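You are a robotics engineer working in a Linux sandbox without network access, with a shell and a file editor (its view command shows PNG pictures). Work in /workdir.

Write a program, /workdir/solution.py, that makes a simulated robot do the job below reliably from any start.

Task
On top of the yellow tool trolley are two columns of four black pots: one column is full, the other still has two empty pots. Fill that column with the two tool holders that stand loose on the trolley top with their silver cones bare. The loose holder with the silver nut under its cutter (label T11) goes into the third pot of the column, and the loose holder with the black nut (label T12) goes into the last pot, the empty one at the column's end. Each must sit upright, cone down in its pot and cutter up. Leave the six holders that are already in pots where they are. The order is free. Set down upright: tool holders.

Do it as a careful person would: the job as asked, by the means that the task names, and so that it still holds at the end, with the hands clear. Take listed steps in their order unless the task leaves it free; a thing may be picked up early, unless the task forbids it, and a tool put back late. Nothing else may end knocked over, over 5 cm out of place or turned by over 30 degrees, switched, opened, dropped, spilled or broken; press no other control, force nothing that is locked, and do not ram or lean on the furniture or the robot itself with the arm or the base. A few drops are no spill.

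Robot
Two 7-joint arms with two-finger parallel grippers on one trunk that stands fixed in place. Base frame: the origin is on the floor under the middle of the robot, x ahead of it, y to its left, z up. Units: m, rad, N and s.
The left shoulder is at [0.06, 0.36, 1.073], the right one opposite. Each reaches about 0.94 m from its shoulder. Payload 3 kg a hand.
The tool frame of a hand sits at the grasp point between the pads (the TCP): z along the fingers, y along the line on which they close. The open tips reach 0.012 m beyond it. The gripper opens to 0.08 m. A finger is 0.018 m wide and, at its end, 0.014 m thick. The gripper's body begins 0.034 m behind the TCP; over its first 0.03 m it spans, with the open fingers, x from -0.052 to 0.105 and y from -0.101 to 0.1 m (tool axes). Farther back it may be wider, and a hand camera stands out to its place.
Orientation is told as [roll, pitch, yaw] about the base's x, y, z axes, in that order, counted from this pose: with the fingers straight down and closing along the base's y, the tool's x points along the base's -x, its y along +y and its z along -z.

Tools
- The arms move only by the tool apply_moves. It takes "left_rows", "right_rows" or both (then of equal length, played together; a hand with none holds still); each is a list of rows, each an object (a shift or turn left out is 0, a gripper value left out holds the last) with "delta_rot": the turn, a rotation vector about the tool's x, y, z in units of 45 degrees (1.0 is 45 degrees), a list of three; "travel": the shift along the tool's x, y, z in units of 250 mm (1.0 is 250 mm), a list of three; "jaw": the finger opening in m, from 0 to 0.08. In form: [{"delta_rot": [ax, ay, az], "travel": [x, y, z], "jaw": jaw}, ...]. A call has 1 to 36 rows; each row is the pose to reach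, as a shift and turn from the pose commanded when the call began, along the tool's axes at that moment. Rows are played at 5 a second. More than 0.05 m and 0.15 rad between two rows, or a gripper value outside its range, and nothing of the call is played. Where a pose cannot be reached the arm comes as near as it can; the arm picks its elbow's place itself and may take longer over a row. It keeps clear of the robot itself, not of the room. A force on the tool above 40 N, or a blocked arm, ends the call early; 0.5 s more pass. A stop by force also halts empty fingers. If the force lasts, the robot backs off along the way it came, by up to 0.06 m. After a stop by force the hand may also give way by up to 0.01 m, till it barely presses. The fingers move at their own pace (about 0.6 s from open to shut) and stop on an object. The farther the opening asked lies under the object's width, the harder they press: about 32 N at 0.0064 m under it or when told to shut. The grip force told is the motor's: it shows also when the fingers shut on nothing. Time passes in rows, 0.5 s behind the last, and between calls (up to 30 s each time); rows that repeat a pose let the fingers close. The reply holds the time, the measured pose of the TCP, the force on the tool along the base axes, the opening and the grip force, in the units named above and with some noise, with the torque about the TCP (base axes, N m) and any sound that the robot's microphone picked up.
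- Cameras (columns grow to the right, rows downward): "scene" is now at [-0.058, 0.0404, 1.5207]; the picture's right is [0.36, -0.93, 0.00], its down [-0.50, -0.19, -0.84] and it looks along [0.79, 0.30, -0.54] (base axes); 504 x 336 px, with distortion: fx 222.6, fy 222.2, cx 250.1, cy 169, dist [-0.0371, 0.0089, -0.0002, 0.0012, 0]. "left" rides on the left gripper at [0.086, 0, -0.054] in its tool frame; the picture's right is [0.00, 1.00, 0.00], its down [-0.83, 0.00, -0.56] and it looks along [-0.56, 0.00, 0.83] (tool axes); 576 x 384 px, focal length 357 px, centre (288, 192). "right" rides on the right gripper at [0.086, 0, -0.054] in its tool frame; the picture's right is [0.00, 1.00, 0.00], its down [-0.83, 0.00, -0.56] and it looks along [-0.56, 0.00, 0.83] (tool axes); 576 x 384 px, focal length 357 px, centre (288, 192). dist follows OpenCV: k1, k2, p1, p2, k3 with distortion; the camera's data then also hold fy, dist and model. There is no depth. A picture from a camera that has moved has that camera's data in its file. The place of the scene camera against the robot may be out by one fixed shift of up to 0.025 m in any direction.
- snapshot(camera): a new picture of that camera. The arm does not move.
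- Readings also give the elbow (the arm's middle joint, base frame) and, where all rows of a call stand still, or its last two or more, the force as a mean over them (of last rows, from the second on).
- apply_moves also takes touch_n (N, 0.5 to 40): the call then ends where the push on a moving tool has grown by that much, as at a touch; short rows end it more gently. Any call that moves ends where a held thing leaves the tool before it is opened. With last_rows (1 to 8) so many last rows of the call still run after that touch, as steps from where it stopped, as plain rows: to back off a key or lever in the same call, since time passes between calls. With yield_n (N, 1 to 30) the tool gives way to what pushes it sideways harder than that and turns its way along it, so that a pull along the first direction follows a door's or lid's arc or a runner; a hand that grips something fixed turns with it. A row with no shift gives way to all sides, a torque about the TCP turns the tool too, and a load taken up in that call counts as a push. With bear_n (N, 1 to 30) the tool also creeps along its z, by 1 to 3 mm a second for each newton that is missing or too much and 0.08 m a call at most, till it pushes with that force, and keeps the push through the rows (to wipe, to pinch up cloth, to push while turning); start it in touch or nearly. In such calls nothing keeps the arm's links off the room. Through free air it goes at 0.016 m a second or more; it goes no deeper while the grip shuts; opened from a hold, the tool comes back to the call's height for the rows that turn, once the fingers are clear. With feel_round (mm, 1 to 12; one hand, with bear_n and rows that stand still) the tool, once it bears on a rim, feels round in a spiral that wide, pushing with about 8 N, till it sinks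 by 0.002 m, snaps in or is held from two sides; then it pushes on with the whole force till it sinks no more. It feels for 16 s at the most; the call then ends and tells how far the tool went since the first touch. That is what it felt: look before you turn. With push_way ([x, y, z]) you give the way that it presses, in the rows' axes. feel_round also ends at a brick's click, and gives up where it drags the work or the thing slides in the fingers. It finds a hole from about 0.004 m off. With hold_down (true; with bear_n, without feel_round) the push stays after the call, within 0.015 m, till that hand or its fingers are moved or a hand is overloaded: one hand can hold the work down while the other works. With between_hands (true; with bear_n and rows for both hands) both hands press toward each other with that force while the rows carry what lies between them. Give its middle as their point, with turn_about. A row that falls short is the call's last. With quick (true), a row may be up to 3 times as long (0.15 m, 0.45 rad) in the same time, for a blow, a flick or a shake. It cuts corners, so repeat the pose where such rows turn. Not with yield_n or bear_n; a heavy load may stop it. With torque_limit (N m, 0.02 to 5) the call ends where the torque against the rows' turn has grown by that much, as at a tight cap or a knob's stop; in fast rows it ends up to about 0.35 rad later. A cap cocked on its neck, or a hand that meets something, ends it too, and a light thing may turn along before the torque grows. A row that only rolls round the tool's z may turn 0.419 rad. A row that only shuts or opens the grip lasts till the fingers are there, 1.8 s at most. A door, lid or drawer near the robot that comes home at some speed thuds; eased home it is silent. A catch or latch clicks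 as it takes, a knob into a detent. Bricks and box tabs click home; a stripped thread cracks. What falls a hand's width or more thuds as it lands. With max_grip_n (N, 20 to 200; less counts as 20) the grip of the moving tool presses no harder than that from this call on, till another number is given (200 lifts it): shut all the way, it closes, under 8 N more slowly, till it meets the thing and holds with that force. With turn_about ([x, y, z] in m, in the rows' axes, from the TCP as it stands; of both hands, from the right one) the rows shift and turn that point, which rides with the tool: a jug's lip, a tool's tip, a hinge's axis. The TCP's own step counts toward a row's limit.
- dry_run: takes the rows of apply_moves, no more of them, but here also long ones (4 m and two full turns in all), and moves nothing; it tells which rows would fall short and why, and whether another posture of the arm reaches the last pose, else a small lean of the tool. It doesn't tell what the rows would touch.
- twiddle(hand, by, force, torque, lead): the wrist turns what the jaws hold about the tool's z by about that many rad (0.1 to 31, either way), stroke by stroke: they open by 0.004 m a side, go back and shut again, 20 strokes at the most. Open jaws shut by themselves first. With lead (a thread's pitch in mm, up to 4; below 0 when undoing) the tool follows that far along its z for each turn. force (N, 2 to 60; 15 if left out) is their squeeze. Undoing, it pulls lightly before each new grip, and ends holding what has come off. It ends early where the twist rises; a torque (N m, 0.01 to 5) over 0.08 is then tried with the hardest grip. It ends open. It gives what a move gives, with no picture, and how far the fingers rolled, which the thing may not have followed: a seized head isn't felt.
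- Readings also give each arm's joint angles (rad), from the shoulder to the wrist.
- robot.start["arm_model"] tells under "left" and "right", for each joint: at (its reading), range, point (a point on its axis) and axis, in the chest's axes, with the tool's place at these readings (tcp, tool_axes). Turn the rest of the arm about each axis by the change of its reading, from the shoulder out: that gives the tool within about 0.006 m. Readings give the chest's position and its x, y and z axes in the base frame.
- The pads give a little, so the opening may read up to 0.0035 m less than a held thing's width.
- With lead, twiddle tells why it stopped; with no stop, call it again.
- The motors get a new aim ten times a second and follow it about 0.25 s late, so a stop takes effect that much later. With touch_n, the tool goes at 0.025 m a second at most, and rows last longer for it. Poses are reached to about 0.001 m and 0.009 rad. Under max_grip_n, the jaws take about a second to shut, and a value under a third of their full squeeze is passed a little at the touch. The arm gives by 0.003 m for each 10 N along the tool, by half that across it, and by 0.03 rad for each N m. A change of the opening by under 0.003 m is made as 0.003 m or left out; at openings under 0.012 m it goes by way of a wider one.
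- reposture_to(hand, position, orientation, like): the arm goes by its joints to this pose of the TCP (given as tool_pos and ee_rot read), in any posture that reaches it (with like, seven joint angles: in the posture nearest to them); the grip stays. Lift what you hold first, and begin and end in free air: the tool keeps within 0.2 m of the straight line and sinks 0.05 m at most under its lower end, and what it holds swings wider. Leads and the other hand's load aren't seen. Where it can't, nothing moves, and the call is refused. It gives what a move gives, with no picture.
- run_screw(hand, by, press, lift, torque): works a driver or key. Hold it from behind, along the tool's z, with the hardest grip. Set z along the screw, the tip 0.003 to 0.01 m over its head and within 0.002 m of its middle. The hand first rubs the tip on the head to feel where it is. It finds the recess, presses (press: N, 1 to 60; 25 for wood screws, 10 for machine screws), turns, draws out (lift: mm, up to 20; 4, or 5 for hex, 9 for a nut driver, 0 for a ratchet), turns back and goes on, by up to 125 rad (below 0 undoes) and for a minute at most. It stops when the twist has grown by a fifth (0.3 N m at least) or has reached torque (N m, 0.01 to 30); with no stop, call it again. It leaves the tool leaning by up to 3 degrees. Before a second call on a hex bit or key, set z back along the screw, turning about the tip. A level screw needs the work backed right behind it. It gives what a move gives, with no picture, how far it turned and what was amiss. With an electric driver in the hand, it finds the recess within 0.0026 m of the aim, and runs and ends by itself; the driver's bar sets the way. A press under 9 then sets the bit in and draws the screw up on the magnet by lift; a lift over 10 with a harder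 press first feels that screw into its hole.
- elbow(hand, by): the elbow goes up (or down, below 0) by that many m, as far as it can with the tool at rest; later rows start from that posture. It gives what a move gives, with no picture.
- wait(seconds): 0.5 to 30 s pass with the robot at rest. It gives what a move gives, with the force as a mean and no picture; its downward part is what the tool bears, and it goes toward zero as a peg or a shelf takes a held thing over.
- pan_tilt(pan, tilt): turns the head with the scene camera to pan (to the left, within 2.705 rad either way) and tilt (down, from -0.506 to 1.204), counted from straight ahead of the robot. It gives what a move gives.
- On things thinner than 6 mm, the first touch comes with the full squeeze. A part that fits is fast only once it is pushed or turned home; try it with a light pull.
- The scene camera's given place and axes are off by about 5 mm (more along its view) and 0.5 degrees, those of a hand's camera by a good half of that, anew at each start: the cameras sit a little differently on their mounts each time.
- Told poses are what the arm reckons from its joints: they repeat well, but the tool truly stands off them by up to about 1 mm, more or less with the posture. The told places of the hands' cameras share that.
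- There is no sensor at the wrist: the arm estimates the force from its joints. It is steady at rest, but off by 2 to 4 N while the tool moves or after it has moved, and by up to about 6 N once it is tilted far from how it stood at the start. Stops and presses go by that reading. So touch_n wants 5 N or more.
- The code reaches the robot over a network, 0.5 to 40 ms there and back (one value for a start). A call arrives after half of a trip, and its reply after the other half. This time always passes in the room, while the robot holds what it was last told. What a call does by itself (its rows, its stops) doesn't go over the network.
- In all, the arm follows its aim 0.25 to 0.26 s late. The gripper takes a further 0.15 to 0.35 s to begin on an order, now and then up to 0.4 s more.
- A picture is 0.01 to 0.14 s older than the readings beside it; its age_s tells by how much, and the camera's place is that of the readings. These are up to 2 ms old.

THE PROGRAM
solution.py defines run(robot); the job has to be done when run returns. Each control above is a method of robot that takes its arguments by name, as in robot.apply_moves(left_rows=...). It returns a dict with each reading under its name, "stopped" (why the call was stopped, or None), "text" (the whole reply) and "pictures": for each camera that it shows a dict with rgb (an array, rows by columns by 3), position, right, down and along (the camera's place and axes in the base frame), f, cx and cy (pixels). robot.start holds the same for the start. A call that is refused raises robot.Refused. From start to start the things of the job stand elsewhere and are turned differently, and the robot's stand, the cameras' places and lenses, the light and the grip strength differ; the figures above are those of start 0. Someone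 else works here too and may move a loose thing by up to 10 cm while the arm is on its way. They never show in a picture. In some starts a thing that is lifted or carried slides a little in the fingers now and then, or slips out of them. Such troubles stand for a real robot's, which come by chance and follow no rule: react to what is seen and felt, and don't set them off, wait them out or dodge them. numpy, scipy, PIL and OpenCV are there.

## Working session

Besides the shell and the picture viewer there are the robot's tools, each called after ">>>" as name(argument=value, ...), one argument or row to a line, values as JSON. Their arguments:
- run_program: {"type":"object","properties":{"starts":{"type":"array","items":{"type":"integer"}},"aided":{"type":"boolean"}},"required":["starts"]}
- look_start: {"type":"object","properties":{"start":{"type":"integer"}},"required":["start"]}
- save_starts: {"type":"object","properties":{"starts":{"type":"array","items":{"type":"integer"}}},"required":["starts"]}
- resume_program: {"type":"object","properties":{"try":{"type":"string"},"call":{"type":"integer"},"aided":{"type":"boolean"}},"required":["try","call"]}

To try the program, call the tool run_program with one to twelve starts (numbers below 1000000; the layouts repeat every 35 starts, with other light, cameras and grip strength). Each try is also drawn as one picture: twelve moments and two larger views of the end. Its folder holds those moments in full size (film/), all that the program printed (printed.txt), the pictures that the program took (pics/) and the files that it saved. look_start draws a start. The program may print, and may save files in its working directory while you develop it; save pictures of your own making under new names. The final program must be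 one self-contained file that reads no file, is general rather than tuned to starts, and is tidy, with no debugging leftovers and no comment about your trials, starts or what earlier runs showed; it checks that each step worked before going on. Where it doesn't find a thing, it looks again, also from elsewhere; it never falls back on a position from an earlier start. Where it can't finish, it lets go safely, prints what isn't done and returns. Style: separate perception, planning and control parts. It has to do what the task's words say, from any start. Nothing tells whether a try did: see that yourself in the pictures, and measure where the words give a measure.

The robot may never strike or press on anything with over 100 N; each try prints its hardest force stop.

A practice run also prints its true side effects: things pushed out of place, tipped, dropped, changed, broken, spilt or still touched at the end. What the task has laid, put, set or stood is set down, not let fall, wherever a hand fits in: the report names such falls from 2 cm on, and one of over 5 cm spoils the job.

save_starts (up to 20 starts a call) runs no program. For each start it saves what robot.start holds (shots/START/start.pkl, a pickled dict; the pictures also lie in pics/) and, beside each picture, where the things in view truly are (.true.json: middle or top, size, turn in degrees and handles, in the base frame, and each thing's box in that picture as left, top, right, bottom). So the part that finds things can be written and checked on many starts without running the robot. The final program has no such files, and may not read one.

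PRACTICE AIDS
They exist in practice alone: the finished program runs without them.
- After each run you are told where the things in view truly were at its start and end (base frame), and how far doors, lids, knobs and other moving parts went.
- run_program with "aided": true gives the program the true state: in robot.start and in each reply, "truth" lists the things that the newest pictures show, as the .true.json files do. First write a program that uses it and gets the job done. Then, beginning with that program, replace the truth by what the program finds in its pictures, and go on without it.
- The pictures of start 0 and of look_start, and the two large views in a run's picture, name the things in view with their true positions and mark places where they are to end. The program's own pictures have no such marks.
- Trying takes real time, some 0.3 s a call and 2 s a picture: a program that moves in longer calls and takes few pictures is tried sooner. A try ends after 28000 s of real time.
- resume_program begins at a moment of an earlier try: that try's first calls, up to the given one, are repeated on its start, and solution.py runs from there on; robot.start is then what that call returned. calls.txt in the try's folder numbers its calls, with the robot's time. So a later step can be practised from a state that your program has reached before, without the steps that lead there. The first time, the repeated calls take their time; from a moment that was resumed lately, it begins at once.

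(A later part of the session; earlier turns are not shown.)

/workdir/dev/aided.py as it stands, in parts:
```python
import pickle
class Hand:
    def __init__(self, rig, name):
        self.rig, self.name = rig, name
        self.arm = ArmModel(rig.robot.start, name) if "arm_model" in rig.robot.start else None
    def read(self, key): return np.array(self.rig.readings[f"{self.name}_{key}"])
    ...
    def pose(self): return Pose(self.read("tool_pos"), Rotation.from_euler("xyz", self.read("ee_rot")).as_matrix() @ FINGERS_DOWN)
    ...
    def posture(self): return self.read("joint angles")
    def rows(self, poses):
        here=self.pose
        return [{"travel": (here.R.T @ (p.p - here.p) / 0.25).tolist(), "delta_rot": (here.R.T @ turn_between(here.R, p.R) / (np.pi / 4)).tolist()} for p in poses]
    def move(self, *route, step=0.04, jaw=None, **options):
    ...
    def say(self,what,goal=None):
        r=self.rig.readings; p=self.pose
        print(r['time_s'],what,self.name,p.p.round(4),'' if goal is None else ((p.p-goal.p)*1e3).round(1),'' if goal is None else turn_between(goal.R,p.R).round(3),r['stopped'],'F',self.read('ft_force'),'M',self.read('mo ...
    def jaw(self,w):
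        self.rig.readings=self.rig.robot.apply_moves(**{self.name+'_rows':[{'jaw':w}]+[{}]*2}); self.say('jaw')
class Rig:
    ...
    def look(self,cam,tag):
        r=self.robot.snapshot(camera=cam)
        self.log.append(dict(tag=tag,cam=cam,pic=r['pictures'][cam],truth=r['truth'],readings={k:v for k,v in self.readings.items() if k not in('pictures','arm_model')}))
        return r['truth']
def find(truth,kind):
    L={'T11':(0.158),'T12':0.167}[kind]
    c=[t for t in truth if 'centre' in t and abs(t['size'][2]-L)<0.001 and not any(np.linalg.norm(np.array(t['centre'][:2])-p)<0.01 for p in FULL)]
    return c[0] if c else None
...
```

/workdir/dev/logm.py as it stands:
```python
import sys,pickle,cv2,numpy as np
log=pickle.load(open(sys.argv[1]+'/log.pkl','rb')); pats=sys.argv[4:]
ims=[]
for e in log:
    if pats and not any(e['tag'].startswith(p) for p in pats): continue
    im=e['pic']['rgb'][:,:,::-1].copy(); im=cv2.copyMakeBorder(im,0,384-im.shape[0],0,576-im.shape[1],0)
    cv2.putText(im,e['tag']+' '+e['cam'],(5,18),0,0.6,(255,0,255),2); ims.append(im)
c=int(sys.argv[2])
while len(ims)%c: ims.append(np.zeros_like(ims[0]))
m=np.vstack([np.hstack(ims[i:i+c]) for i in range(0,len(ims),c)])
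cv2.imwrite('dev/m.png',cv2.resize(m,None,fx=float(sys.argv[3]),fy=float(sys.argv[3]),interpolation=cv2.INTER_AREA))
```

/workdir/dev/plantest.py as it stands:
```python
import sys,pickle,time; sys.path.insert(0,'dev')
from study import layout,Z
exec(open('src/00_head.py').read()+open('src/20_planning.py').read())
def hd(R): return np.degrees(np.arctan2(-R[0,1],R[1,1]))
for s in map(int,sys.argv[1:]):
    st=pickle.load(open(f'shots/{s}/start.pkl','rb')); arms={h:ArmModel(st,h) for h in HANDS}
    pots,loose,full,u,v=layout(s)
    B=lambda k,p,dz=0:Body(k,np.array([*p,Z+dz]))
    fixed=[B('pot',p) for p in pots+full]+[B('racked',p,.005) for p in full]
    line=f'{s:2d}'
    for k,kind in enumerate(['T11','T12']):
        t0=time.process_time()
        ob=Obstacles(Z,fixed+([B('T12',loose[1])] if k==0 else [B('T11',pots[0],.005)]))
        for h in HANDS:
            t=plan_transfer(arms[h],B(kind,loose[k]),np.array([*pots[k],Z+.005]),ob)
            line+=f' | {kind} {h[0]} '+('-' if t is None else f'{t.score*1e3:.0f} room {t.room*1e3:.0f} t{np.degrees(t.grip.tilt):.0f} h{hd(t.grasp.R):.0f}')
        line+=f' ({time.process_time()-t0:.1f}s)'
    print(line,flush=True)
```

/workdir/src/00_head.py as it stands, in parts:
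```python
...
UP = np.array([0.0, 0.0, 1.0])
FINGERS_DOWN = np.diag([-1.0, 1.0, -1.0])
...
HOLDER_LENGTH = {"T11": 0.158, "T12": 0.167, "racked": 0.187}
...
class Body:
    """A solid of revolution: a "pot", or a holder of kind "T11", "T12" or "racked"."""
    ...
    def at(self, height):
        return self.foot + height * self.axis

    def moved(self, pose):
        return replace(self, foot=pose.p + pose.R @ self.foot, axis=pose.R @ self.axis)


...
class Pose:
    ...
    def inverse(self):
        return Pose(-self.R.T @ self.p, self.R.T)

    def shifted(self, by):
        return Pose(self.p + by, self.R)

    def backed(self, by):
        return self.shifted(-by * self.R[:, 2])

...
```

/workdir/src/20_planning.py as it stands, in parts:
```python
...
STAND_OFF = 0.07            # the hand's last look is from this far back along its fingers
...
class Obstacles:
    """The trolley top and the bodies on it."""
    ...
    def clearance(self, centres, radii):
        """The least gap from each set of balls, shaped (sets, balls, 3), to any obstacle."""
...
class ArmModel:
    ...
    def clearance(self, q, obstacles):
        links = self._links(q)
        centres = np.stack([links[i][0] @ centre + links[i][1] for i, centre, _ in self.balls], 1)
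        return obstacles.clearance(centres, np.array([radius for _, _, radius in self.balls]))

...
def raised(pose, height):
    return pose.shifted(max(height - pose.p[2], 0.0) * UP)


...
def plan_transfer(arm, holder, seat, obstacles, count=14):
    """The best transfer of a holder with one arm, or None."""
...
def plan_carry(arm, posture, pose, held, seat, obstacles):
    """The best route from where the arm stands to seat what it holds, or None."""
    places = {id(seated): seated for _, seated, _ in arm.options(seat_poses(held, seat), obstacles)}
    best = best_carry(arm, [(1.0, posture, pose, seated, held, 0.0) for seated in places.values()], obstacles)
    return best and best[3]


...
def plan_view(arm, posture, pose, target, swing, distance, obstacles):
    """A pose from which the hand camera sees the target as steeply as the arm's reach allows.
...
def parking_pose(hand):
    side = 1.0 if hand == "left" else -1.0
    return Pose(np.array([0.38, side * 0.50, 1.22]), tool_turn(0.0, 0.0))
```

View /workdir/dev/m.png

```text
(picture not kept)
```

```bash
cd /workdir
sed -n 20,30p runs/004_start0/calls.txt; cat src/00_head.py src/20_planning.py dev/aided.py > solution.py; cat >> solution.py <<'E'
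def job(rig):
    robot=rig.robot; h=rig.hands['left']; h.say('start')
    for k in range(10):
        if h.move(h.pose.shifted(0.003*UP)): break
        rig.readings=robot.wait(seconds=0.5); h.say('wait')
        print([ (t['centre'],t['tilt']) for t in rig.readings['truth'] if t['yaw']!=-135])
    rig.look('left','lifted')
E
sed -i 's/self.arm = ArmModel(rig.robot.start, name)/self.arm = ArmModel(rig.robot.start, name) if "arm_model" in rig.robot.start else None/' solution.py dev/aided.py
```

```text
20 34.9 s apply_moves
21 34.9 s snapshot
22 36.4 s apply_moves
23 36.4 s snapshot
24 36.7 s dry_run
25 38.2 s apply_moves
26 38.2 s snapshot
27 40.5 s apply_moves
28 41.2 s apply_moves
29 41.2 s snapshot
30 41.2 s snapshot
```

>>> resume_program(
  try="runs/004_start0",
  call=23,
  aided=true,
)

```text
start 0: the program ran to its end; ended at 55 s after 21 calls; force stops 0; side effects: holder is still touched; picture: runs/005_start0/film.png
truly, at the start (base frame, m): tool holder middle [0.898, 0.235, 0.858], turned 70.0 degrees; tool trolley pot top [0.774, 0.251, 0.784], turned -135.0 degrees; tool holder middle [0.742, 0.011, 0.863], turned 80.0 degrees; tool trolley pot top [0.696, 0.173, 0.784], turned -135.0 degrees; tool holder middle [0.597, 0.272, 0.877], turned -135.0 degrees; tool holder middle [0.675, 0.35, 0.872], turned -135.0 degrees; tool holder middle [0.753, 0.428, 0.868], turned -135.0 degrees; tool holder middle [0.852, 0.329, 0.863], turned -135.0 degrees; tool holder middle [0.831, 0.506, 0.863], turned -135.0 degrees
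truly, at the end (base frame, m): tool holder middle [0.897, 0.234, 0.858], turned 53.0 degrees; tool holder middle [0.742, 0.011, 0.863], turned 80.0 degrees; tool trolley pot top [0.696, 0.173, 0.784], turned -135.0 degrees; tool holder middle [0.852, 0.329, 0.863], turned -135.0 degrees; tool holder middle [0.93, 0.407, 0.881], turned -135.0 degrees; tool holder middle [0.831, 0.506, 0.863], turned -135.0 degrees
, 0.929, 0.134, 0.85, 1.332]  []
[([0.898, 0.235, 0.87], 0), ([0.742, 0.011, 0.863], 0)]
45.0 move left [0.899  0.2348 0.9112] [ 0.6 -0.1 -0.7] [0. 0. 0.] None F [ 0.3 -1.2 -9. ] M [ 0.    0.18 -0.03] w 0.0479 32.0 q [0.724, 1.346, -0.995, 0.923, 0.134, 0.855, 1.33]  []
46.0 wait left [0.899  0.2347 0.9111]   None F [ 0.1 -1.5 -8.8] M [-0.01  0.18 -0.04] w 0.0479 31.7 q [0.724, 1.346, -0.995, 0.923, 0.134, 0.855, 1.33]  []
[([0.898, 0.235, 0.872], 0), ([0.742, 0.011, 0.863], 0)]
46.9 move left [0.8991 0.2347 0.9147] [0.1 0.  0.6] [0. 0. 0.] None F [ 1.1 -0.2 -9.1] M [-0.09  0.31 -0.12] w 0.0479 31.4 q [0.726, 1.34, -0.995, 0.927, 0.134, 0.857, 1.326]  []
47.9 wait left [0.8991 0.235  0.9146]   None F [ 0.9  0.  -9.2] M [-0.09  0.3  -0.12] w 0.0479 31.6 q [0.726, 1.34, -0.995, 0.927, 0.134, 0.855, 1.326]  []
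[([0.898, 0.235, 0.876], 0), ([0.742, 0.011, 0.863], 0)]
48.6 move left [0.8995 0.2335 0.9231] [ 0.4 -1.5  5.5] [ 0.002 -0.004 -0.001] None F [ 0.9 -0.3  7.9] M [0.05 0.31 0.05] w 0.049 0.0 q [0.728, 1.33, -0.998, 0.927, 0.131, 0.86, 1.323]  []
49.6 wait left [0.8984 0.2356 0.9239]   None F [-3.   3.4  9.2] M [ 0.21  0.35 -0.18] w 0.0112 32.3 q [0.73, 1.33, -1.002, 0.93, 0.126, 0.864, 1.319]  []
[([0.896, 0.235, 0.858], 1), ([0.742, 0.011, 0.863], 0)]
50.3 move left [0.8982 0.2361 0.9239] [-0.2  0.5 -3. ] [-0.002 -0.001  0.001] None F [-1.3  2.7  4.8] M [ 0.13  0.33 -0.14] w 0.0112 32.1 q [0.733, 1.328, -1.002, 0.939, 0.126, 0.859, 1.319]  []
51.3 wait left [0.8982 0.2361 0.9239]   None F [-1.3  2.9  4.5] M [ 0.13  0.31 -0.14] w 0.0112 32.4 q [0.733, 1.328, -1.002, 0.939, 0.126, 0.859, 1.319]  []
[([0.896, 0.236, 0.858], 1), ([0.742, 0.011, 0.863], 0)]
52.1 move left [0.8987 0.2361 0.9238] [ 0.5  0.  -3.1] [-0.002  0.004 -0.002] None F [-2.3  2.4 -0.6] M [ 0.15  0.27 -0.09] w 0.0112 32.0 q [0.728, 1.328, -0.998, 0.93, 0.126, 0.866, 1.316]  []
53.1 wait left [0.8987 0.2361 0.9238]   None F [-2.4  2.3 -0.5] M [ 0.15  0.27 -0.1 ] w 0.0112 32.2 q [0.728, 1.328, -0.998, 0.93, 0.126, 0.866, 1.316]  []
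[([0.896, 0.236, 0.858], 1), ([0.742, 0.011, 0.863], 0)]
53.8 move left [0.8986 0.2356 0.9238] [-0.1 -0.5 -3. ] [-0.004 -0.006  0.001] None F [-1.2  0.2 -6.4] M [-0.12  0.15 -0.17] w 0.0112 32.1 q [0.733, 1.325, -0.998, 0.942, 0.127, 0.855, 1.319]  []
54.8 wait left [0.8991 0.2355 0.9236]   None F [-0.4 -0.8 -8.9] M [-0.13  0.2  -0.07] w 0.0112 31.0 q [0.731, 1.325, -0.998, 0.939, 0.129, 0.855, 1.321]  []
[([0.897, 0.234, 0.858], 0), ([0.742, 0.011, 0.863], 0)]
```

```bash
cd /workdir; cut -c1-170 runs/005_start0/printed.txt | head -16
```

```text
36.4 start left [0.8986 0.2351 0.8969]   None F [ 1.7 -1.7  3. ] M [-0.17  0.36  0.11] w 0.0479 32.2 q [0.719, 1.37, -0.993, 0.915, 0.14, 0.845, 1.342]  ['taken']
37.2 move left [0.8986 0.2354 0.8969] [ 0.   0.3 -3. ] [-0.002  0.     0.   ] None F [ 1.1 -2.1 -3.9] M [-0.23  0.31  0.11] w 0.0479 32.4 q [0.719, 1.368, -0.991, 0.918, 
38.2 wait left [0.899  0.2364 0.8972]   None F [ 0.6 -1.  -6.8] M [-0.19  0.34  0.09] w 0.0479 31.6 q [0.717, 1.368, -0.991, 0.916, 0.14, 0.845, 1.342]  []
[([0.898, 0.236, 0.858], 0), ([0.742, 0.011, 0.863], 0)]
38.9 move left [0.8987 0.2359 0.8999] [-0.3 -0.5 -0.3] [-0.001 -0.001 -0.002] None F [ 0.8 -1.2 -8.6] M [-0.16  0.3  -0.12] w 0.0479 31.5 q [0.721, 1.365, -0.993, 0.92, 0
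39.9 wait left [0.8992 0.2363 0.9003]   None F [ 0.5 -1.7 -8.3] M [-0.12  0.22 -0.01] w 0.0479 32.1 q [0.717, 1.365, -0.993, 0.916, 0.138, 0.846, 1.339]  []
[([0.898, 0.236, 0.861], 0), ([0.742, 0.011, 0.863], 0)]
40.8 move left [0.8982 0.2354 0.905 ] [-1.  -0.9  1.7] [0. 0. 0.] None F [  1.9   0.2 -10.4] M [-0.08  0.33 -0.03] w 0.0479 31.5 q [0.726, 1.353, -0.995, 0.932, 0.136, 0.
41.8 wait left [0.8986 0.2358 0.9051]   None F [ 1.7 -0.1 -9.9] M [-0.09  0.27 -0.05] w 0.0479 31.8 q [0.724, 1.354, -0.995, 0.927, 0.136, 0.846, 1.335]  []
[([0.898, 0.236, 0.866], 0), ([0.742, 0.011, 0.863], 0)]
43.3 move left [0.8987 0.2347 0.9087] [ 0.1 -1.1  0.6] [0.001 0.001 0.004] None F [ 0.9 -0.1 -9.3] M [-0.14  0.1   0.12] w 0.0479 31.8 q [0.724, 1.351, -0.995, 0.923, 0.1
44.3 wait left [0.8984 0.2349 0.9089]   None F [ 0.3 -1.2 -8.6] M [-0.12  0.08  0.12] w 0.0479 32.5 q [0.726, 1.347, -0.995, 0.929, 0.134, 0.85, 1.332]  []
[([0.898, 0.235, 0.87], 0), ([0.742, 0.011, 0.863], 0)]
45.0 move left [0.899  0.2348 0.9112] [ 0.6 -0.1 -0.7] [0. 0. 0.] None F [ 0.3 -1.2 -9. ] M [ 0.    0.18 -0.03] w 0.0479 32.0 q [0.724, 1.346, -0.995, 0.923, 0.134, 0.855
46.0 wait left [0.899  0.2347 0.9111]   None F [ 0.1 -1.5 -8.8] M [-0.01  0.18 -0.04] w 0.0479 31.7 q [0.724, 1.346, -0.995, 0.923, 0.134, 0.855, 1.33]  []
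[([0.898, 0.235, 0.872], 0), ([0.742, 0.011, 0.863], 0)]
```

```bash
cd /workdir
python3 - <<'E'
s=open('dev/aided.py').read()
i=s.index('def job(rig):')
s=s[:i].replace("import pickle\n","import pickle,builtins\nOUT=open('say.txt','w')\ndef print(*a): builtins.print(*a,file=OUT,flush=True)\n")+'''def job(rig):
    global FULL
    robot=rig.robot; Z=0.779
    for h in rig.hands.values(): h.move(raised(h.pose,1.2),parking_pose(h.name))
    rig.readings=robot.pan_tilt(pan=0.0,tilt=0.75)
    truth=rig.look('scene','scene')
    pots=[np.array(t['top'][:2]) for t in truth if 'top' in t]
    yaw=np.radians([t['yaw'] for t in truth if 'top' in t][0]); u=np.array([np.cos(yaw),np.sin(yaw)]); v=np.array([u[1],-u[0]])
    pots.sort(key=lambda p:p@u)
    FULL=[pots[0]-0.11*u,pots[0]-0.22*u]+[pots[1]-0.11*k*u+0.14*v for k in range(4)]
    B=lambda k,p,dz=0:Body(k,np.array([*p[:2],Z+dz]))
    fixed=[B('pot',p) for p in pots+FULL]+[B('racked',p,.005) for p in FULL]
    loose={k:B(k,find(truth,k)['centre']) for k in ('T11','T12')}
    def view(h,target,swing,dist,tag):
        p=plan_view(h.arm,h.posture,h.pose,target,swing,dist,Obstacles(Z,fixed+list(loose.values())))
        if p is None: print('no view',tag); return None
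        h.move(p); return rig.look(h.name,tag)
    for h in rig.hands.values():
        for swing in (-0.6,0.6): view(h,np.array([*pots[0],Z+.05]),swing,0.5,'survey')
        h.move(parking_pose(h.name))
    def short(c): return c and (c['centre'],c['tilt'],c['yaw'])
    for kind,pot in zip(loose,pots):
      for attempt in range(4):
        seat=np.array([*pot,Z+.005])
        ob=Obstacles(Z,fixed+[b for k,b in loose.items() if k!=kind])
        ts=list(filter(None,[plan_transfer(h.arm,loose[kind],seat,ob) for h in rig.hands.values()]))
        if not ts: builtins.print('NO PLAN',kind); return
        t=max(ts,key=lambda t:t.score)
        h=rig.hands[t.hand]; print(kind,t.hand,t.room,t.grip,t.posture.round(3))
        def changed(tag,truth):
            c=truth and find(truth,kind)
            print(tag,short(c))
            if c and (np.linalg.norm(np.array(c['centre'][:2])-loose[kind].foot[:2])>0.004):
                builtins.print('MOVED',tag,kind,loose[kind].foot,short(c)); loose[kind]=B(kind,c['centre']); return True
        view(h,np.array([*(pots[0]+pots[1])/2,Z+.05]),0.8 if t.hand=='left' else -0.3,0.33,'pots '+kind)
        if changed('close',view(h,loose[kind].at(0.08),0.0,0.3,'close '+kind)): h.move(raised(h.pose,1.15),parking_pose(h.name)); continue
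        rig.readings=robot.reposture_to(hand=h.name,position=t.hover.p.tolist(),orientation=Rotation.from_matrix(t.hover.R@FINGERS_DOWN).as_euler('xyz').tolist(),like=t.posture.tolist()); h.say('reposture',t.hover)
        h.move(t.grasp.backed(STAND_OFF))
        if changed('pre',rig.look(h.name,'pre '+kind)): h.move(t.hover,raised(t.hover,1.15),parking_pose(h.name)); continue
        h.move(t.grasp,step=0.015); h.move(t.grasp)
        if changed('at',rig.look(h.name,'at '+kind)): h.move(t.grasp.backed(STAND_OFF),t.hover,raised(t.hover,1.15),parking_pose(h.name)); continue
        h.jaw(0.0)
        print(short(find(rig.look(h.name,'gripped '+kind),kind)))
        held=loose[kind].moved(h.pose.inverse())
        route=plan_carry(h.arm,h.posture,h.pose,held,seat,ob)
        if route is None: builtins.print('NO CARRY'); return
        print(robot.dry_run(**{h.name+'_rows':h.rows(route[1:])})['text'])
        def lost(tag):
            print(tag,short(find(rig.look(h.name,tag+' '+kind),kind)), held.moved(h.pose).at(HOLDER_LENGTH[kind]/2).round(4))
            return h.read('gripper_width')<0.04
        h.move(route[1],step=0.02)
        gone=lost('lifted')
        if not gone:
            h.move(route[2],route[3],step=0.025) or h.move(route[4].shifted(0.085*UP))
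            gone=lost('above')
        if gone:
            h.jaw(0.08); h.move(raised(h.pose,1.15))
            for swing in (-0.6,0.6): tr=view(h,np.array([*pots[0],Z+.05]),swing,0.5,'lost '+kind)
            h.move(parking_pose(h.name))
            tr=rig.look('scene','lostscene'); c=find(tr,kind); builtins.print('LOST',kind,short(c))
            if not c or c['tilt']>5: print(tr); break
            loose[kind]=B(kind,c['centre']); continue
        h.move(route[4].shifted(-0.008*UP),step=0.005,touch_n=8)
        print('gap',(h.pose.p-route[4].p).round(4))
        print(short(find(rig.look(h.name,'seated '+kind),kind)))
        h.jaw(0.08)
        h.move(h.pose.backed(STAND_OFF),step=0.02)
        c=short(find(rig.look(h.name,'after '+kind),kind)); builtins.print(kind,c,pot); print(c)
        h.move(route[6],raised(route[6],1.15))
        loose[kind]=B(kind,pot,.005)
        if kind=='T12': view(h,np.array([*(pots[0]+pots[1])/2,Z+.05]),0.0,0.4,'final')
        h.move(parking_pose(h.name))
        break
'''
open('dev/aided.py','w').write(s)
E
cat src/00_head.py src/20_planning.py dev/aided.py > solution.py
```

```text
(no output)
```

>>> run_program(
  starts=[0,1,2,4,6,8,13,16],
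  aided=true,
)

```text
start 0: the program ran to its end; ended at 123 s after 87 calls; force stops 0; side effects: none; picture: runs/006_start0/film.png
truly, at the start (base frame, m): tool holder middle [0.898, 0.235, 0.858], turned 70.0 degrees; tool trolley pot top [0.774, 0.251, 0.784], turned -135.0 degrees; tool holder middle [0.742, 0.011, 0.863], turned 80.0 degrees; tool trolley pot top [0.696, 0.173, 0.784], turned -135.0 degrees; tool holder middle [0.597, 0.272, 0.877], turned -135.0 degrees; tool holder middle [0.675, 0.35, 0.872], turned -135.0 degrees; tool holder middle [0.753, 0.428, 0.868], turned -135.0 degrees; tool holder middle [0.852, 0.329, 0.863], turned -135.0 degrees; tool holder middle [0.831, 0.506, 0.863], turned -135.0 degrees
truly, at the end (base frame, m): tool holder middle [0.773, 0.251, 0.863], turned 108.0 degrees; tool trolley pot top [0.774, 0.251, 0.784], turned -135.0 degrees; tool holder middle [0.697, 0.173, 0.868], turned 88.0 degrees; tool trolley pot top [0.696, 0.173, 0.784], turned -135.0 degrees
LOST T11 ([0.897, 0.235, 0.858], 0, 70.0)
T11 ([0.773, 0.251, 0.863], 0, 108.0) [0.774 0.251]
T12 ([0.697, 0.173, 0.868], 0, 88.0) [0.696 0.173]

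start 1: the program ran to its end; ended at 150 s after 110 calls; force stops 0; side effects: holder tipped; picture: runs/006_start1/film.png
truly, at the start (base frame, m): tool holder middle [0.764, -0.365, 0.858], turned -122.0 degrees; tool trolley pot top [0.743, -0.27, 0.784], turned 180.0 degrees; tool holder middle [0.533, -0.385, 0.863], turned 80.0 degrees; tool trolley pot top [0.633, -0.27, 0.784], turned 180.0 degrees; tool holder middle [0.633, -0.13, 0.877], turned 180.0 degrees; tool holder middle [0.743, -0.13, 0.872], turned 180.0 degrees; tool holder middle [0.853, -0.13, 0.868], turned 180.0 degrees
truly, at the end (base frame, m): tool holder middle [0.743, -0.27, 0.863], turned -114.0 degrees; tool trolley pot top [0.743, -0.27, 0.784], turned -180.0 degrees; tool holder middle [0.493, -0.406, 0.81], turned 142.0 degrees; tool trolley pot top [0.633, -0.27, 0.784], turned -180.0 degrees
T11 ([0.743, -0.27, 0.863], 0, -114.0) [ 0.743 -0.27 ]
LOST T12 ([0.531, -0.384, 0.863], 0, 78.0)
LOST T12 ([0.532, -0.384, 0.863], 0, 74.0)
LOST T12 ([0.493, -0.406, 0.81], 99, 142.0)

start 2: the program ran to its end; ended at 158 s after 110 calls; force stops 0; side effects: none; picture: runs/006_start2/film.png
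truly, at the start (base frame, m): tool holder middle [0.814, 0.258, 0.858], turned 33.0 degrees; tool trolley pot top [0.661, 0.279, 0.784], turned -135.0 degrees; tool holder middle [0.629, 0.089, 0.863], turned -156.0 degrees; tool trolley pot top [0.583, 0.202, 0.784], turned -135.0 degrees; tool holder middle [0.484, 0.301, 0.877], turned -135.0 degrees; tool holder middle [0.562, 0.378, 0.872], turned -135.0 degrees; tool holder middle [0.64, 0.456, 0.868], turned -135.0 degrees; tool holder middle [0.739, 0.357, 0.863], turned -135.0 degrees; tool holder middle [0.718, 0.534, 0.863], turned -135.0 degrees; tool holder middle [0.817, 0.435, 0.881], turned -135.0 degrees
truly, at the end (base frame, m): tool holder middle [0.66, 0.279, 0.863], turned 55.0 degrees; tool trolley pot top [0.661, 0.279, 0.784], turned -135.0 degrees; tool holder middle [0.584, 0.202, 0.868], turned -156.0 degrees; tool trolley pot top [0.583, 0.202, 0.784], turned -135.0 degrees; tool holder middle [0.562, 0.378, 0.872], turned -135.0 degrees; tool holder middle [0.484, 0.301, 0.877], turned -135.0 degrees; tool holder middle [0.64, 0.456, 0.868], turned -135.0 degrees
LOST T11 ([0.813, 0.26, 0.858], 0, 32.0)
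LOST T11 ([0.813, 0.261, 0.858], 0, 26.0)
T11 ([0.66, 0.279, 0.863], 0, 55.0) [0.661 0.279]
T12 ([0.584, 0.202, 0.868], 0, -156.0) [0.583 0.202]

start 4: the program ran to its end; ended at 97 s after 66 calls; force stops 0; side effects: none; picture: runs/006_start4/film.png
truly, at the start (base frame, m): tool holder middle [0.95, 0.173, 0.858], turned -116.0 degrees; tool trolley pot top [0.779, 0.211, 0.784], turned -135.0 degrees; tool holder middle [0.705, 0.053, 0.863], turned 23.0 degrees; tool trolley pot top [0.701, 0.133, 0.784], turned -135.0 degrees; tool holder middle [0.602, 0.232, 0.877], turned -135.0 degrees; tool holder middle [0.68, 0.31, 0.872], turned -135.0 degrees; tool holder middle [0.758, 0.388, 0.868], turned -135.0 degrees; tool holder middle [0.857, 0.289, 0.863], turned -135.0 degrees
truly, at the end (base frame, m): tool holder middle [0.779, 0.21, 0.863], turned -79.0 degrees; tool trolley pot top [0.779, 0.211, 0.784], turned -135.0 degrees; tool holder middle [0.701, 0.133, 0.868], turned 16.0 degrees; tool trolley pot top [0.701, 0.133, 0.784], turned -135.0 degrees
T11 ([0.779, 0.21, 0.863], 0, -79.0) [0.779 0.211]
T12 ([0.701, 0.133, 0.868], 0, 16.0) [0.701 0.133]

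start 6: the program ran to its end; ended at 96 s after 66 calls; force stops 0; side effects: none; picture: runs/006_start6/film.png
truly, at the start (base frame, m): tool holder middle [0.738, 0.297, 0.858], turned -44.0 degrees; tool trolley pot top [0.67, 0.32, 0.784], turned -135.0 degrees; tool holder middle [0.607, 0.176, 0.863], turned -146.0 degrees; tool trolley pot top [0.593, 0.242, 0.784], turned -135.0 degrees; tool holder middle [0.494, 0.341, 0.877], turned -135.0 degrees; tool holder middle [0.572, 0.418, 0.872], turned -135.0 degrees; tool holder middle [0.649, 0.496, 0.868], turned -135.0 degrees
truly, at the end (base frame, m): tool holder middle [0.669, 0.32, 0.863], turned -36.0 degrees; tool trolley pot top [0.67, 0.32, 0.784], turned -135.0 degrees; tool holder middle [0.592, 0.242, 0.868], turned -153.0 degrees; tool holder middle [0.494, 0.341, 0.877], turned -135.0 degrees; tool holder middle [0.572, 0.418, 0.872], turned -135.0 degrees; tool holder middle [0.649, 0.496, 0.868], turned -135.0 degrees
T11 ([0.669, 0.32, 0.863], 0, -36.0) [0.67 0.32]
T12 ([0.592, 0.242, 0.868], 0, -153.0) [0.593 0.242]

start 8: the program ran to its end; ended at 102 s after 66 calls; force stops 0; side effects: none; picture: runs/006_start8/film.png
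truly, at the start (base frame, m): tool holder middle [0.89, -0.164, 0.858], turned -49.0 degrees; tool trolley pot top [0.869, 0.03, 0.784], turned 180.0 degrees; tool holder middle [0.705, -0.056, 0.863], turned -114.0 degrees; tool trolley pot top [0.759, 0.03, 0.784], turned 180.0 degrees; tool holder middle [0.759, 0.17, 0.877], turned 180.0 degrees; tool holder middle [0.869, 0.17, 0.872], turned 180.0 degrees
truly, at the end (base frame, m): tool holder middle [0.869, 0.029, 0.863], turned -19.0 degrees; tool trolley pot top [0.869, 0.03, 0.784], turned 180.0 degrees; tool holder middle [0.758, 0.03, 0.868], turned -107.0 degrees; tool trolley pot top [0.759, 0.03, 0.784], turned 180.0 degrees
T11 ([0.869, 0.029, 0.863], 0, -19.0) [0.869 0.03 ]
T12 ([0.758, 0.03, 0.868], 0, -107.0) [0.759 0.03 ]

start 13: the program ran to its end; ended at 100 s after 66 calls; force stops 0; side effects: none; picture: runs/006_start13/film.png
truly, at the start (base frame, m): tool holder middle [0.802, 0.02, 0.858], turned -123.0 degrees; tool trolley pot top [0.898, 0.205, 0.784], turned 135.0 degrees; tool holder middle [0.632, 0.255, 0.863], turned -160.0 degrees; tool trolley pot top [0.82, 0.283, 0.784], turned 135.0 degrees
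truly, at the end (base frame, m): tool holder middle [0.897, 0.205, 0.863], turned -108.0 degrees; tool trolley pot top [0.898, 0.205, 0.784], turned 135.0 degrees; tool holder middle [0.82, 0.283, 0.868], turned -137.0 degrees; tool trolley pot top [0.82, 0.283, 0.784], turned 135.0 degrees
T11 ([0.897, 0.205, 0.863], 0, -108.0) [0.898 0.205]
T12 ([0.82, 0.283, 0.868], 0, -137.0) [0.82  0.283]

start 16: the program ran to its end; ended at 57 s after 37 calls; force stops 0; side effects: none; picture: runs/006_start16/film.png
truly, at the start (base frame, m): tool holder middle [0.938, 0.161, 0.858], turned 65.0 degrees; tool trolley pot top [0.82, 0.171, 0.784], turned -135.0 degrees; tool holder middle [0.721, 0.024, 0.863], turned -79.0 degrees; tool trolley pot top [0.742, 0.093, 0.784], turned -135.0 degrees; tool holder middle [0.72, 0.27, 0.872], turned -135.0 degrees; tool holder middle [0.643, 0.192, 0.877], turned -135.0 degrees; tool holder middle [0.798, 0.347, 0.868], turned -135.0 degrees; tool holder middle [0.876, 0.425, 0.863], turned -135.0 degrees; tool holder middle [0.897, 0.248, 0.863], turned -135.0 degrees; tool holder middle [0.975, 0.326, 0.881], turned -135.0 degrees
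truly, at the end (base frame, m): tool holder middle [0.94, 0.162, 0.858], turned 64.0 degrees; tool trolley pot top [0.82, 0.171, 0.784], turned -135.0 degrees; tool holder middle [0.721, 0.024, 0.863], turned -79.0 degrees; tool trolley pot top [0.742, 0.093, 0.784], turned -135.0 degrees
LOST T11 ([0.94, 0.162, 0.858], 0, 64.0)
NO PLAN T11
```

```bash
cd /workdir
for s in 0 1 2 4 16; do echo == $s; grep -E -A4 "jaw .* w 0.04" runs/006_start$s/say.txt | grep -E "jaw|move|lifted" | sed -E 's/ q \[.*//; s/the commanded pose is now the measured one//' | cut -c1-230; done
```

```text
== 0
38.7 jaw left [0.8978 0.2353 0.8969]   None F [ 3.6 -1.6  1.7] M [0.   0.21 0.07] w 0.0479 32.0
40.8 move left [0.8979 0.2357 1.0025] [ 0.1  0.4 -1.5] [-0.001  0.002  0.002] stopped in row 6 (left hand): the held thing left the tool;  F [2.  0.1 0.9] M [-0.11  0.27  0.12] w 0.0 25.4
lifted ([0.897, 0.235, 0.858], 0, 70.0) [0.898  0.2354 0.9636]
67.3 jaw left [0.897  0.2354 0.8969]   None F [ 1.9 -2.3  1.4] M [-0.01  0.17  0.15] w 0.0479 32.2
69.5 move left [0.897  0.2357 1.0041] [0.  0.3 0.1] [0. 0. 0.] None F [ 2.4 -2.2 -8.5] M [-0.19  0.36  0.05] w 0.0479 32.1
lifted ([0.897, 0.236, 0.965], 0, 70.0) [0.897  0.2353 0.9652]
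101.7 jaw right [0.742  0.0106 0.8977]   None F [-0.6 -0.7  2. ] M [-0.39 -0.05 -0.26] w 0.0479 32.2
103.8 move right [0.7421 0.0104 1.0035] [ 0.1 -0.2 -0.5] [-0.002  0.001 -0.001] None F [-1.1 -0.5 -9.3] M [-0.13 -0.09 -0.31] w 0.0479 31.7
lifted ([0.743, 0.011, 0.968], 0, 80.0) [0.7421 0.0107 0.9683]
== 1
41.5 jaw right [ 0.764  -0.3649  0.897 ]   None F [ 2.8 -1.   0.4] M [-0.22  0.27 -0.13] w 0.0478 34.1
43.6 move right [ 0.7633 -0.3653  1.0034] [-0.7 -0.4 -0.6] [0. 0. 0.] None F [ 0.2 -2.5 -8.4] M [-0.17  0.16 -0.23] w 0.0478 33.9
lifted ([0.763, -0.365, 0.964], 0, -122.0) [ 0.7633 -0.3654  0.9644]
74.0 jaw right [ 0.5331 -0.3853  0.8975]   None F [0.9 0.1 0.3] M [-0.21  0.05 -0.17] w 0.0472 34.1
75.6 move right [ 0.5331 -0.3851  0.9657] [  0.    0.2 -38.3] [-0.003 -0.001 -0.002] stopped in row 4 (right hand): the held thing left the tool;  F [ 1.3 -1.4  1.5] M [-0.1   0.09 -0.12] w 0.0371 0.2
lifted ([0.532, -0.384, 0.863], 0, 78.0) [ 0.533  -0.3849  0.9307]
104.9 jaw left [ 0.531  -0.3845  0.8979]   None F [0.3 0.4 0.9] M [-0.03 -0.25 -0.05] w 0.0469 34.1
106.7 move left [ 0.5324 -0.3838  0.9867] [  1.4   0.7 -17.3] [-0.001  0.003 -0.005] stopped in row 6 (left hand): the held thing left the tool;  F [-0.3 -1.  -2.4] M [-0.07 -0.29  0.05] w 0.0184 0.0
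lifted ([0.532, -0.384, 0.863], 0, 74.0) [ 0.5323 -0.3833  0.9513]
133.6 jaw left [ 0.5319 -0.3842  0.8966]   None F [-1.7  1.3 -2. ] M [-0.15 -0.21 -0.05] w 0.0466 34.1
135.7 move left [ 0.5318 -0.3839  1.0034] [-0.1  0.3 -0.6] [0. 0. 0.] None F [ -0.5  -0.4 -13.3] M [-0.04 -0.37 -0.06] w 0.0466 34.0
lifted ([0.532, -0.384, 0.97], 0, 75.0) [ 0.5319 -0.3837  0.9693]
== 2
43.5 jaw left [0.8142 0.2587 0.9   ]   None F [ 3.3  1.9 -3.1] M [0.18 0.11 0.09] w 0.0477 24.0
45.3 move left [0.814  0.2596 0.9707] [ -0.2   0.9 -33.3] [-0.    -0.001  0.001] stopped in row 5 (left hand): the held thing left the tool;  F [ 2.9  0.5 -2.4] M [0.11 0.11 0.26] w 0.0 18.5
lifted ([0.813, 0.26, 0.858], 0, 32.0) [0.8139 0.2589 0.9287]
70.0 jaw left [0.8132 0.2594 0.8995]   None F [ 2.5  1.2 -2.4] M [-0.03  0.14  0.12] w 0.0477 23.9
72.4 move left [0.8133 0.2596 1.0053] [0.1 0.2 1.3] [-0.004  0.001 -0.003] stopped in row 6 (left hand): the held thing left the tool;  F [ 4.   1.  -3.4] M [0.19 0.24 0.27] w 0.0349 0.0
lifted ([0.815, 0.261, 0.858], 1, 26.0) [0.8131 0.26   0.9638]
102.0 jaw left [0.8128 0.2609 0.9   ]   None F [ 2.4  1.2 -3.8] M [0.21 0.06 0.07] w 0.0469 24.4
104.1 move left [0.8133 0.2617 1.0037] [ 0.5  0.8 -0.3] [-0.002  0.001  0.002] None F [  3.2   1.1 -14.1] M [0.21 0.18 0.25] w 0.0469 23.9
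lifted ([0.813, 0.262, 0.962], 0, 26.0) [0.8135 0.2617 0.9617]
136.2 jaw right [0.6295 0.0889 0.8972]   None F [ 1.   1.  -0.2] M [-0.18  0.16  0.11] w 0.0466 24.2
138.3 move right [0.6287 0.0892 1.0029] [-0.8  0.3 -1.1] [-0.002 -0.     0.001] None F [  1.9  -1.1 -11.9] M [0.24 0.34 0.32] w 0.0466 23.7
lifted ([0.629, 0.089, 0.968], 0, -156.0) [0.6282 0.0892 0.9682]
== 4
40.3 jaw left [0.9506 0.1735 0.8996]   None F [ 0.7 -0.3  0.2] M [-0.04 -0.06  0.08] w 0.0468 44.2
43.1 move left [0.95   0.1725 1.0044] [-0.6 -1.   0.4] [-0.     0.002  0.   ] None F [ -1.8  -0.8 -10.3] M [ 0.13 -0.22 -0.16] w 0.0468 43.9
lifted ([0.95, 0.172, 0.963], 0, -116.0) [0.9493 0.172  0.9628]
75.9 jaw right [0.7046 0.0533 0.8973]   None F [-1.3 -0.2  1.6] M [-0.13 -0.28  0.09] w 0.0464 44.1
78.0 move right [0.7043 0.0539 1.0037] [-0.3  0.6 -0.3] [-0.     0.001  0.003] None F [ -2.7   0.9 -11. ] M [-0.1  -0.37 -0.01] w 0.0464 44.1
lifted ([0.705, 0.054, 0.969], 0, 23.0) [0.7047 0.0536 0.9689]
== 16
41.6 jaw left [0.9377 0.1607 0.8974]   None F [ 3.1 -2.2 -0.1] M [0.22 0.05 0.24] w 0.0479 31.2
43.3 move left [0.9379 0.1612 0.9739] [  0.2   0.5 -30.1] [-0.001  0.002 -0.001] stopped in row 5 (left hand): the held thing left the tool;  F [ 1.4 -0.6 -1. ] M [ 0.02 -0.05 -0.01] w 0.0 2.1
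lifted ([0.94, 0.161, 0.858], 0, 64.0) [0.9381 0.1614 0.9345]
```

```bash
cd /workdir; for s in 0 1 2 4 6 8 13; do echo == $s; grep -E -B1 "^gap" runs/006_start$s/say.txt | sed -E 's/ q \[.*//; s/the commanded pose is now the measured one//' | cut -c1-250; grep -E "^(above|lifted)" runs/006_start$s/say.txt;  done
```

```text
== 0
77.2 move left [0.7741 0.2511 0.9021] [ 0.3 -0.2  8.2] [-0.002 -0.004 -0.   ] stopped in row 19 (left hand): the force on the tool changed by as much as was asked; the commanded pose now lies on the row's line, as far along as the tool got F [-0.5  0
gap [ 0.0003 -0.0002  0.0002]
--
111.3 move right [0.6963 0.1715 0.9027] [ 0.2 -1.1  8. ] [-0.    -0.001  0.005] stopped in row 19 (right hand): the force on the tool changed by as much as was asked; the commanded pose now lies on the row's line, as far along as the tool got F [-2.3
gap [ 0.0002 -0.0011 -0.    ]
lifted ([0.897, 0.235, 0.858], 0, 70.0) [0.898  0.2354 0.9636]
lifted ([0.897, 0.236, 0.965], 0, 70.0) [0.897  0.2353 0.9652]
above ([0.773, 0.251, 0.949], 0, 108.0) [0.7743 0.2511 0.9485]
lifted ([0.743, 0.011, 0.968], 0, 80.0) [0.7421 0.0107 0.9683]
above ([0.696, 0.175, 0.954], 0, 87.0) [0.6958 0.1739 0.9537]
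== 1
50.1 move right [ 0.744  -0.2704  0.902 ] [ 1.  -0.5  8. ] [ 0.003  0.    -0.001] stopped in row 19 (right hand): the force on the tool changed by as much as was asked; the commanded pose now lies on the row's line, as far along as the tool got F [ 0
gap [ 0.001  -0.0005  0.    ]
lifted ([0.763, -0.365, 0.964], 0, -122.0) [ 0.7633 -0.3654  0.9644]
above ([0.742, -0.269, 0.948], 0, -114.0) [ 0.7429 -0.2695  0.9478]
lifted ([0.532, -0.384, 0.863], 0, 78.0) [ 0.533  -0.3849  0.9307]
lifted ([0.532, -0.384, 0.863], 0, 74.0) [ 0.5323 -0.3833  0.9513]
lifted ([0.532, -0.384, 0.97], 0, 75.0) [ 0.5319 -0.3837  0.9693]
above ([0.497, -0.399, 0.812], 85, 125.0) [ 0.6343 -0.2696  0.9712]
== 2
111.6 move left [0.6603 0.278  0.905 ] [-0.6 -0.8  8. ] [-0.    -0.002 -0.002] stopped in row 19 (left hand): the force on the tool changed by as much as was asked; the commanded pose now lies on the row's line, as far along as the tool got F [  2.1 
gap [-0.0006 -0.0008  0.    ]
--
145.5 move right [0.5835 0.2004 0.9022] [-0.  -1.5  8. ] [-0.001 -0.002 -0.002] stopped in row 19 (right hand): the force on the tool changed by as much as was asked; the commanded pose now lies on the row's line, as far along as the tool got F [ 0.7
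gap [-0.     -0.0015  0.    ]
lifted ([0.813, 0.26, 0.858], 0, 32.0) [0.8139 0.2589 0.9287]
lifted ([0.815, 0.261, 0.858], 1, 26.0) [0.8131 0.26   0.9638]
lifted ([0.813, 0.262, 0.962], 0, 26.0) [0.8135 0.2617 0.9617]
above ([0.662, 0.28, 0.947], 0, 56.0) [0.662  0.2792 0.9476]
lifted ([0.629, 0.089, 0.968], 0, -156.0) [0.6282 0.0892 0.9682]
above ([0.583, 0.203, 0.952], 0, -156.0) [0.5829 0.2028 0.9521]
== 4
51.1 move left [0.7787 0.2109 0.9049] [-0.5 -0.9  8.3] [ 0.005 -0.003 -0.004] stopped in row 19 (left hand): the force on the tool changed by as much as was asked; the commanded pose now lies on the row's line, as far along as the tool got F [-0.1  0
gap [-0.0005 -0.0009  0.0003]
--
84.6 move right [0.7005 0.1332 0.9022] [-0.1 -0.1  7.9] [ 0.001  0.004 -0.001] stopped in row 19 (right hand): the force on the tool changed by as much as was asked; the commanded pose now lies on the row's line, as far along as the tool got F [-3.5 
gap [-0.0001 -0.0001 -0.0001]
lifted ([0.95, 0.172, 0.963], 0, -116.0) [0.9493 0.172  0.9628]
above ([0.78, 0.211, 0.948], 0, -79.0) [0.7802 0.2109 0.9481]
lifted ([0.705, 0.054, 0.969], 0, 23.0) [0.7047 0.0536 0.9689]
above ([0.7, 0.133, 0.953], 0, 16.0) [0.7002 0.1329 0.9524]
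== 6
50.9 move left [0.6699 0.3187 0.9053] [-0.2 -0.8  7.9] [-0.    -0.    -0.006] stopped in row 19 (left hand): the force on the tool changed by as much as was asked; the commanded pose now lies on the row's line, as far along as the tool got F [ 0.9  2
gap [-0.0002 -0.0008 -0.0001]
--
83.9 move right [0.5926 0.2422 0.9203] [-0.1  0.4 26.3] [0.001 0.001 0.001] stopped in row 16 (right hand): the force on the tool changed by as much as was asked; the commanded pose now lies on the row's line, as far along as the tool got F [1.4 0.  
gap [-0.0001  0.0004  0.0183]
lifted ([0.737, 0.298, 0.961], 0, -44.0) [0.7374 0.2975 0.9608]
above ([0.67, 0.32, 0.948], 0, -36.0) [0.6708 0.3203 0.9481]
lifted ([0.606, 0.177, 0.969], 0, -146.0) [0.607  0.1773 0.9691]
above ([0.593, 0.242, 0.953], 0, -154.0) [0.5935 0.2418 0.9533]
== 8
54.9 move right [0.8681 0.0294 0.9017] [-0.9 -0.2  8.2] [ 0.004 -0.001 -0.001] stopped in row 19 (right hand): the force on the tool changed by as much as was asked; the commanded pose now lies on the row's line, as far along as the tool got F [ 1.6 
gap [-0.0009 -0.0002  0.0002]
--
90.1 move left [0.7578 0.0297 0.902 ] [-0.7  0.1  7.8] [ 0.001 -0.001 -0.   ] stopped in row 19 (left hand): the force on the tool changed by as much as was asked; the commanded pose now lies on the row's line, as far along as the tool got F [ 1.  -0
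gap [-0.0007  0.0001 -0.0002]
lifted ([0.891, -0.164, 0.965], 0, -49.0) [ 0.8906 -0.1639  0.9647]
above ([0.869, 0.029, 0.95], 0, -19.0) [0.8693 0.03   0.9492]
lifted ([0.705, -0.056, 0.968], 0, -114.0) [ 0.7051 -0.0558  0.968 ]
above ([0.759, 0.03, 0.953], 0, -106.0) [0.7588 0.0307 0.9527]
== 13
49.6 move left [0.8976 0.2049 0.9022] [-1.2  0.2  8. ] [-0.001  0.002 -0.002] stopped in row 19 (left hand): the force on the tool changed by as much as was asked; the commanded pose now lies on the row's line, as far along as the tool got F [-2.4  0
gap [-0.0012  0.0002  0.    ]
--
88.6 move left [0.8193 0.284  0.9028] [-0.5  0.7  8.2] [-0.004 -0.004  0.001] stopped in row 19 (left hand): the force on the tool changed by as much as was asked; the commanded pose now lies on the row's line, as far along as the tool got F [-0.5  0
gap [-0.0005  0.0007  0.0002]
lifted ([0.802, 0.02, 0.965], 0, -123.0) [0.8018 0.02   0.965 ]
above ([0.899, 0.204, 0.949], 0, -108.0) [0.8988 0.2043 0.9487]
lifted ([0.632, 0.254, 0.969], 0, -160.0) [0.6321 0.254  0.9686]
above ([0.82, 0.283, 0.953], 0, -138.0) [0.8198 0.283  0.9531]
```

```bash
cd /workdir
python3 dev/logm.py runs/006_start1 3 0.9 "pots T12" "close T12" "pre T12" "gripped T12" "above T12" "lost T12" lostscene; python3 - <<'E'
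import pickle,cv2,numpy as np
log=pickle.load(open('/workdir/runs/006_start1/log.pkl','rb'))
def last(t): return [e for e in log if e['tag']==t]
sel=[last('pots T12')[-1],last('close T12')[-1],last('pre T12')[-1],last('lifted T12')[-1],last('lost T12')[-2],last('lost T12')[-1],last('above T11')[0],last('seated T11')[0],last('after T11')[0]]
ims=[]
for e in sel:
    im=e['pic']['rgb'][:,:,::-1].copy(); cv2.putText(im,e['tag']+' '+e['cam'],(5,18),0,0.6,(255,0,255),2); ims.append(im)
cv2.imwrite('/workdir/dev/m.png',cv2.resize(np.vstack([np.hstack(ims[i:i+3]) for i in (0,3,6)]),None,fx=.9,fy=.9,interpolation=cv2.INTER_AREA))
E
```

```text
(no output)
```

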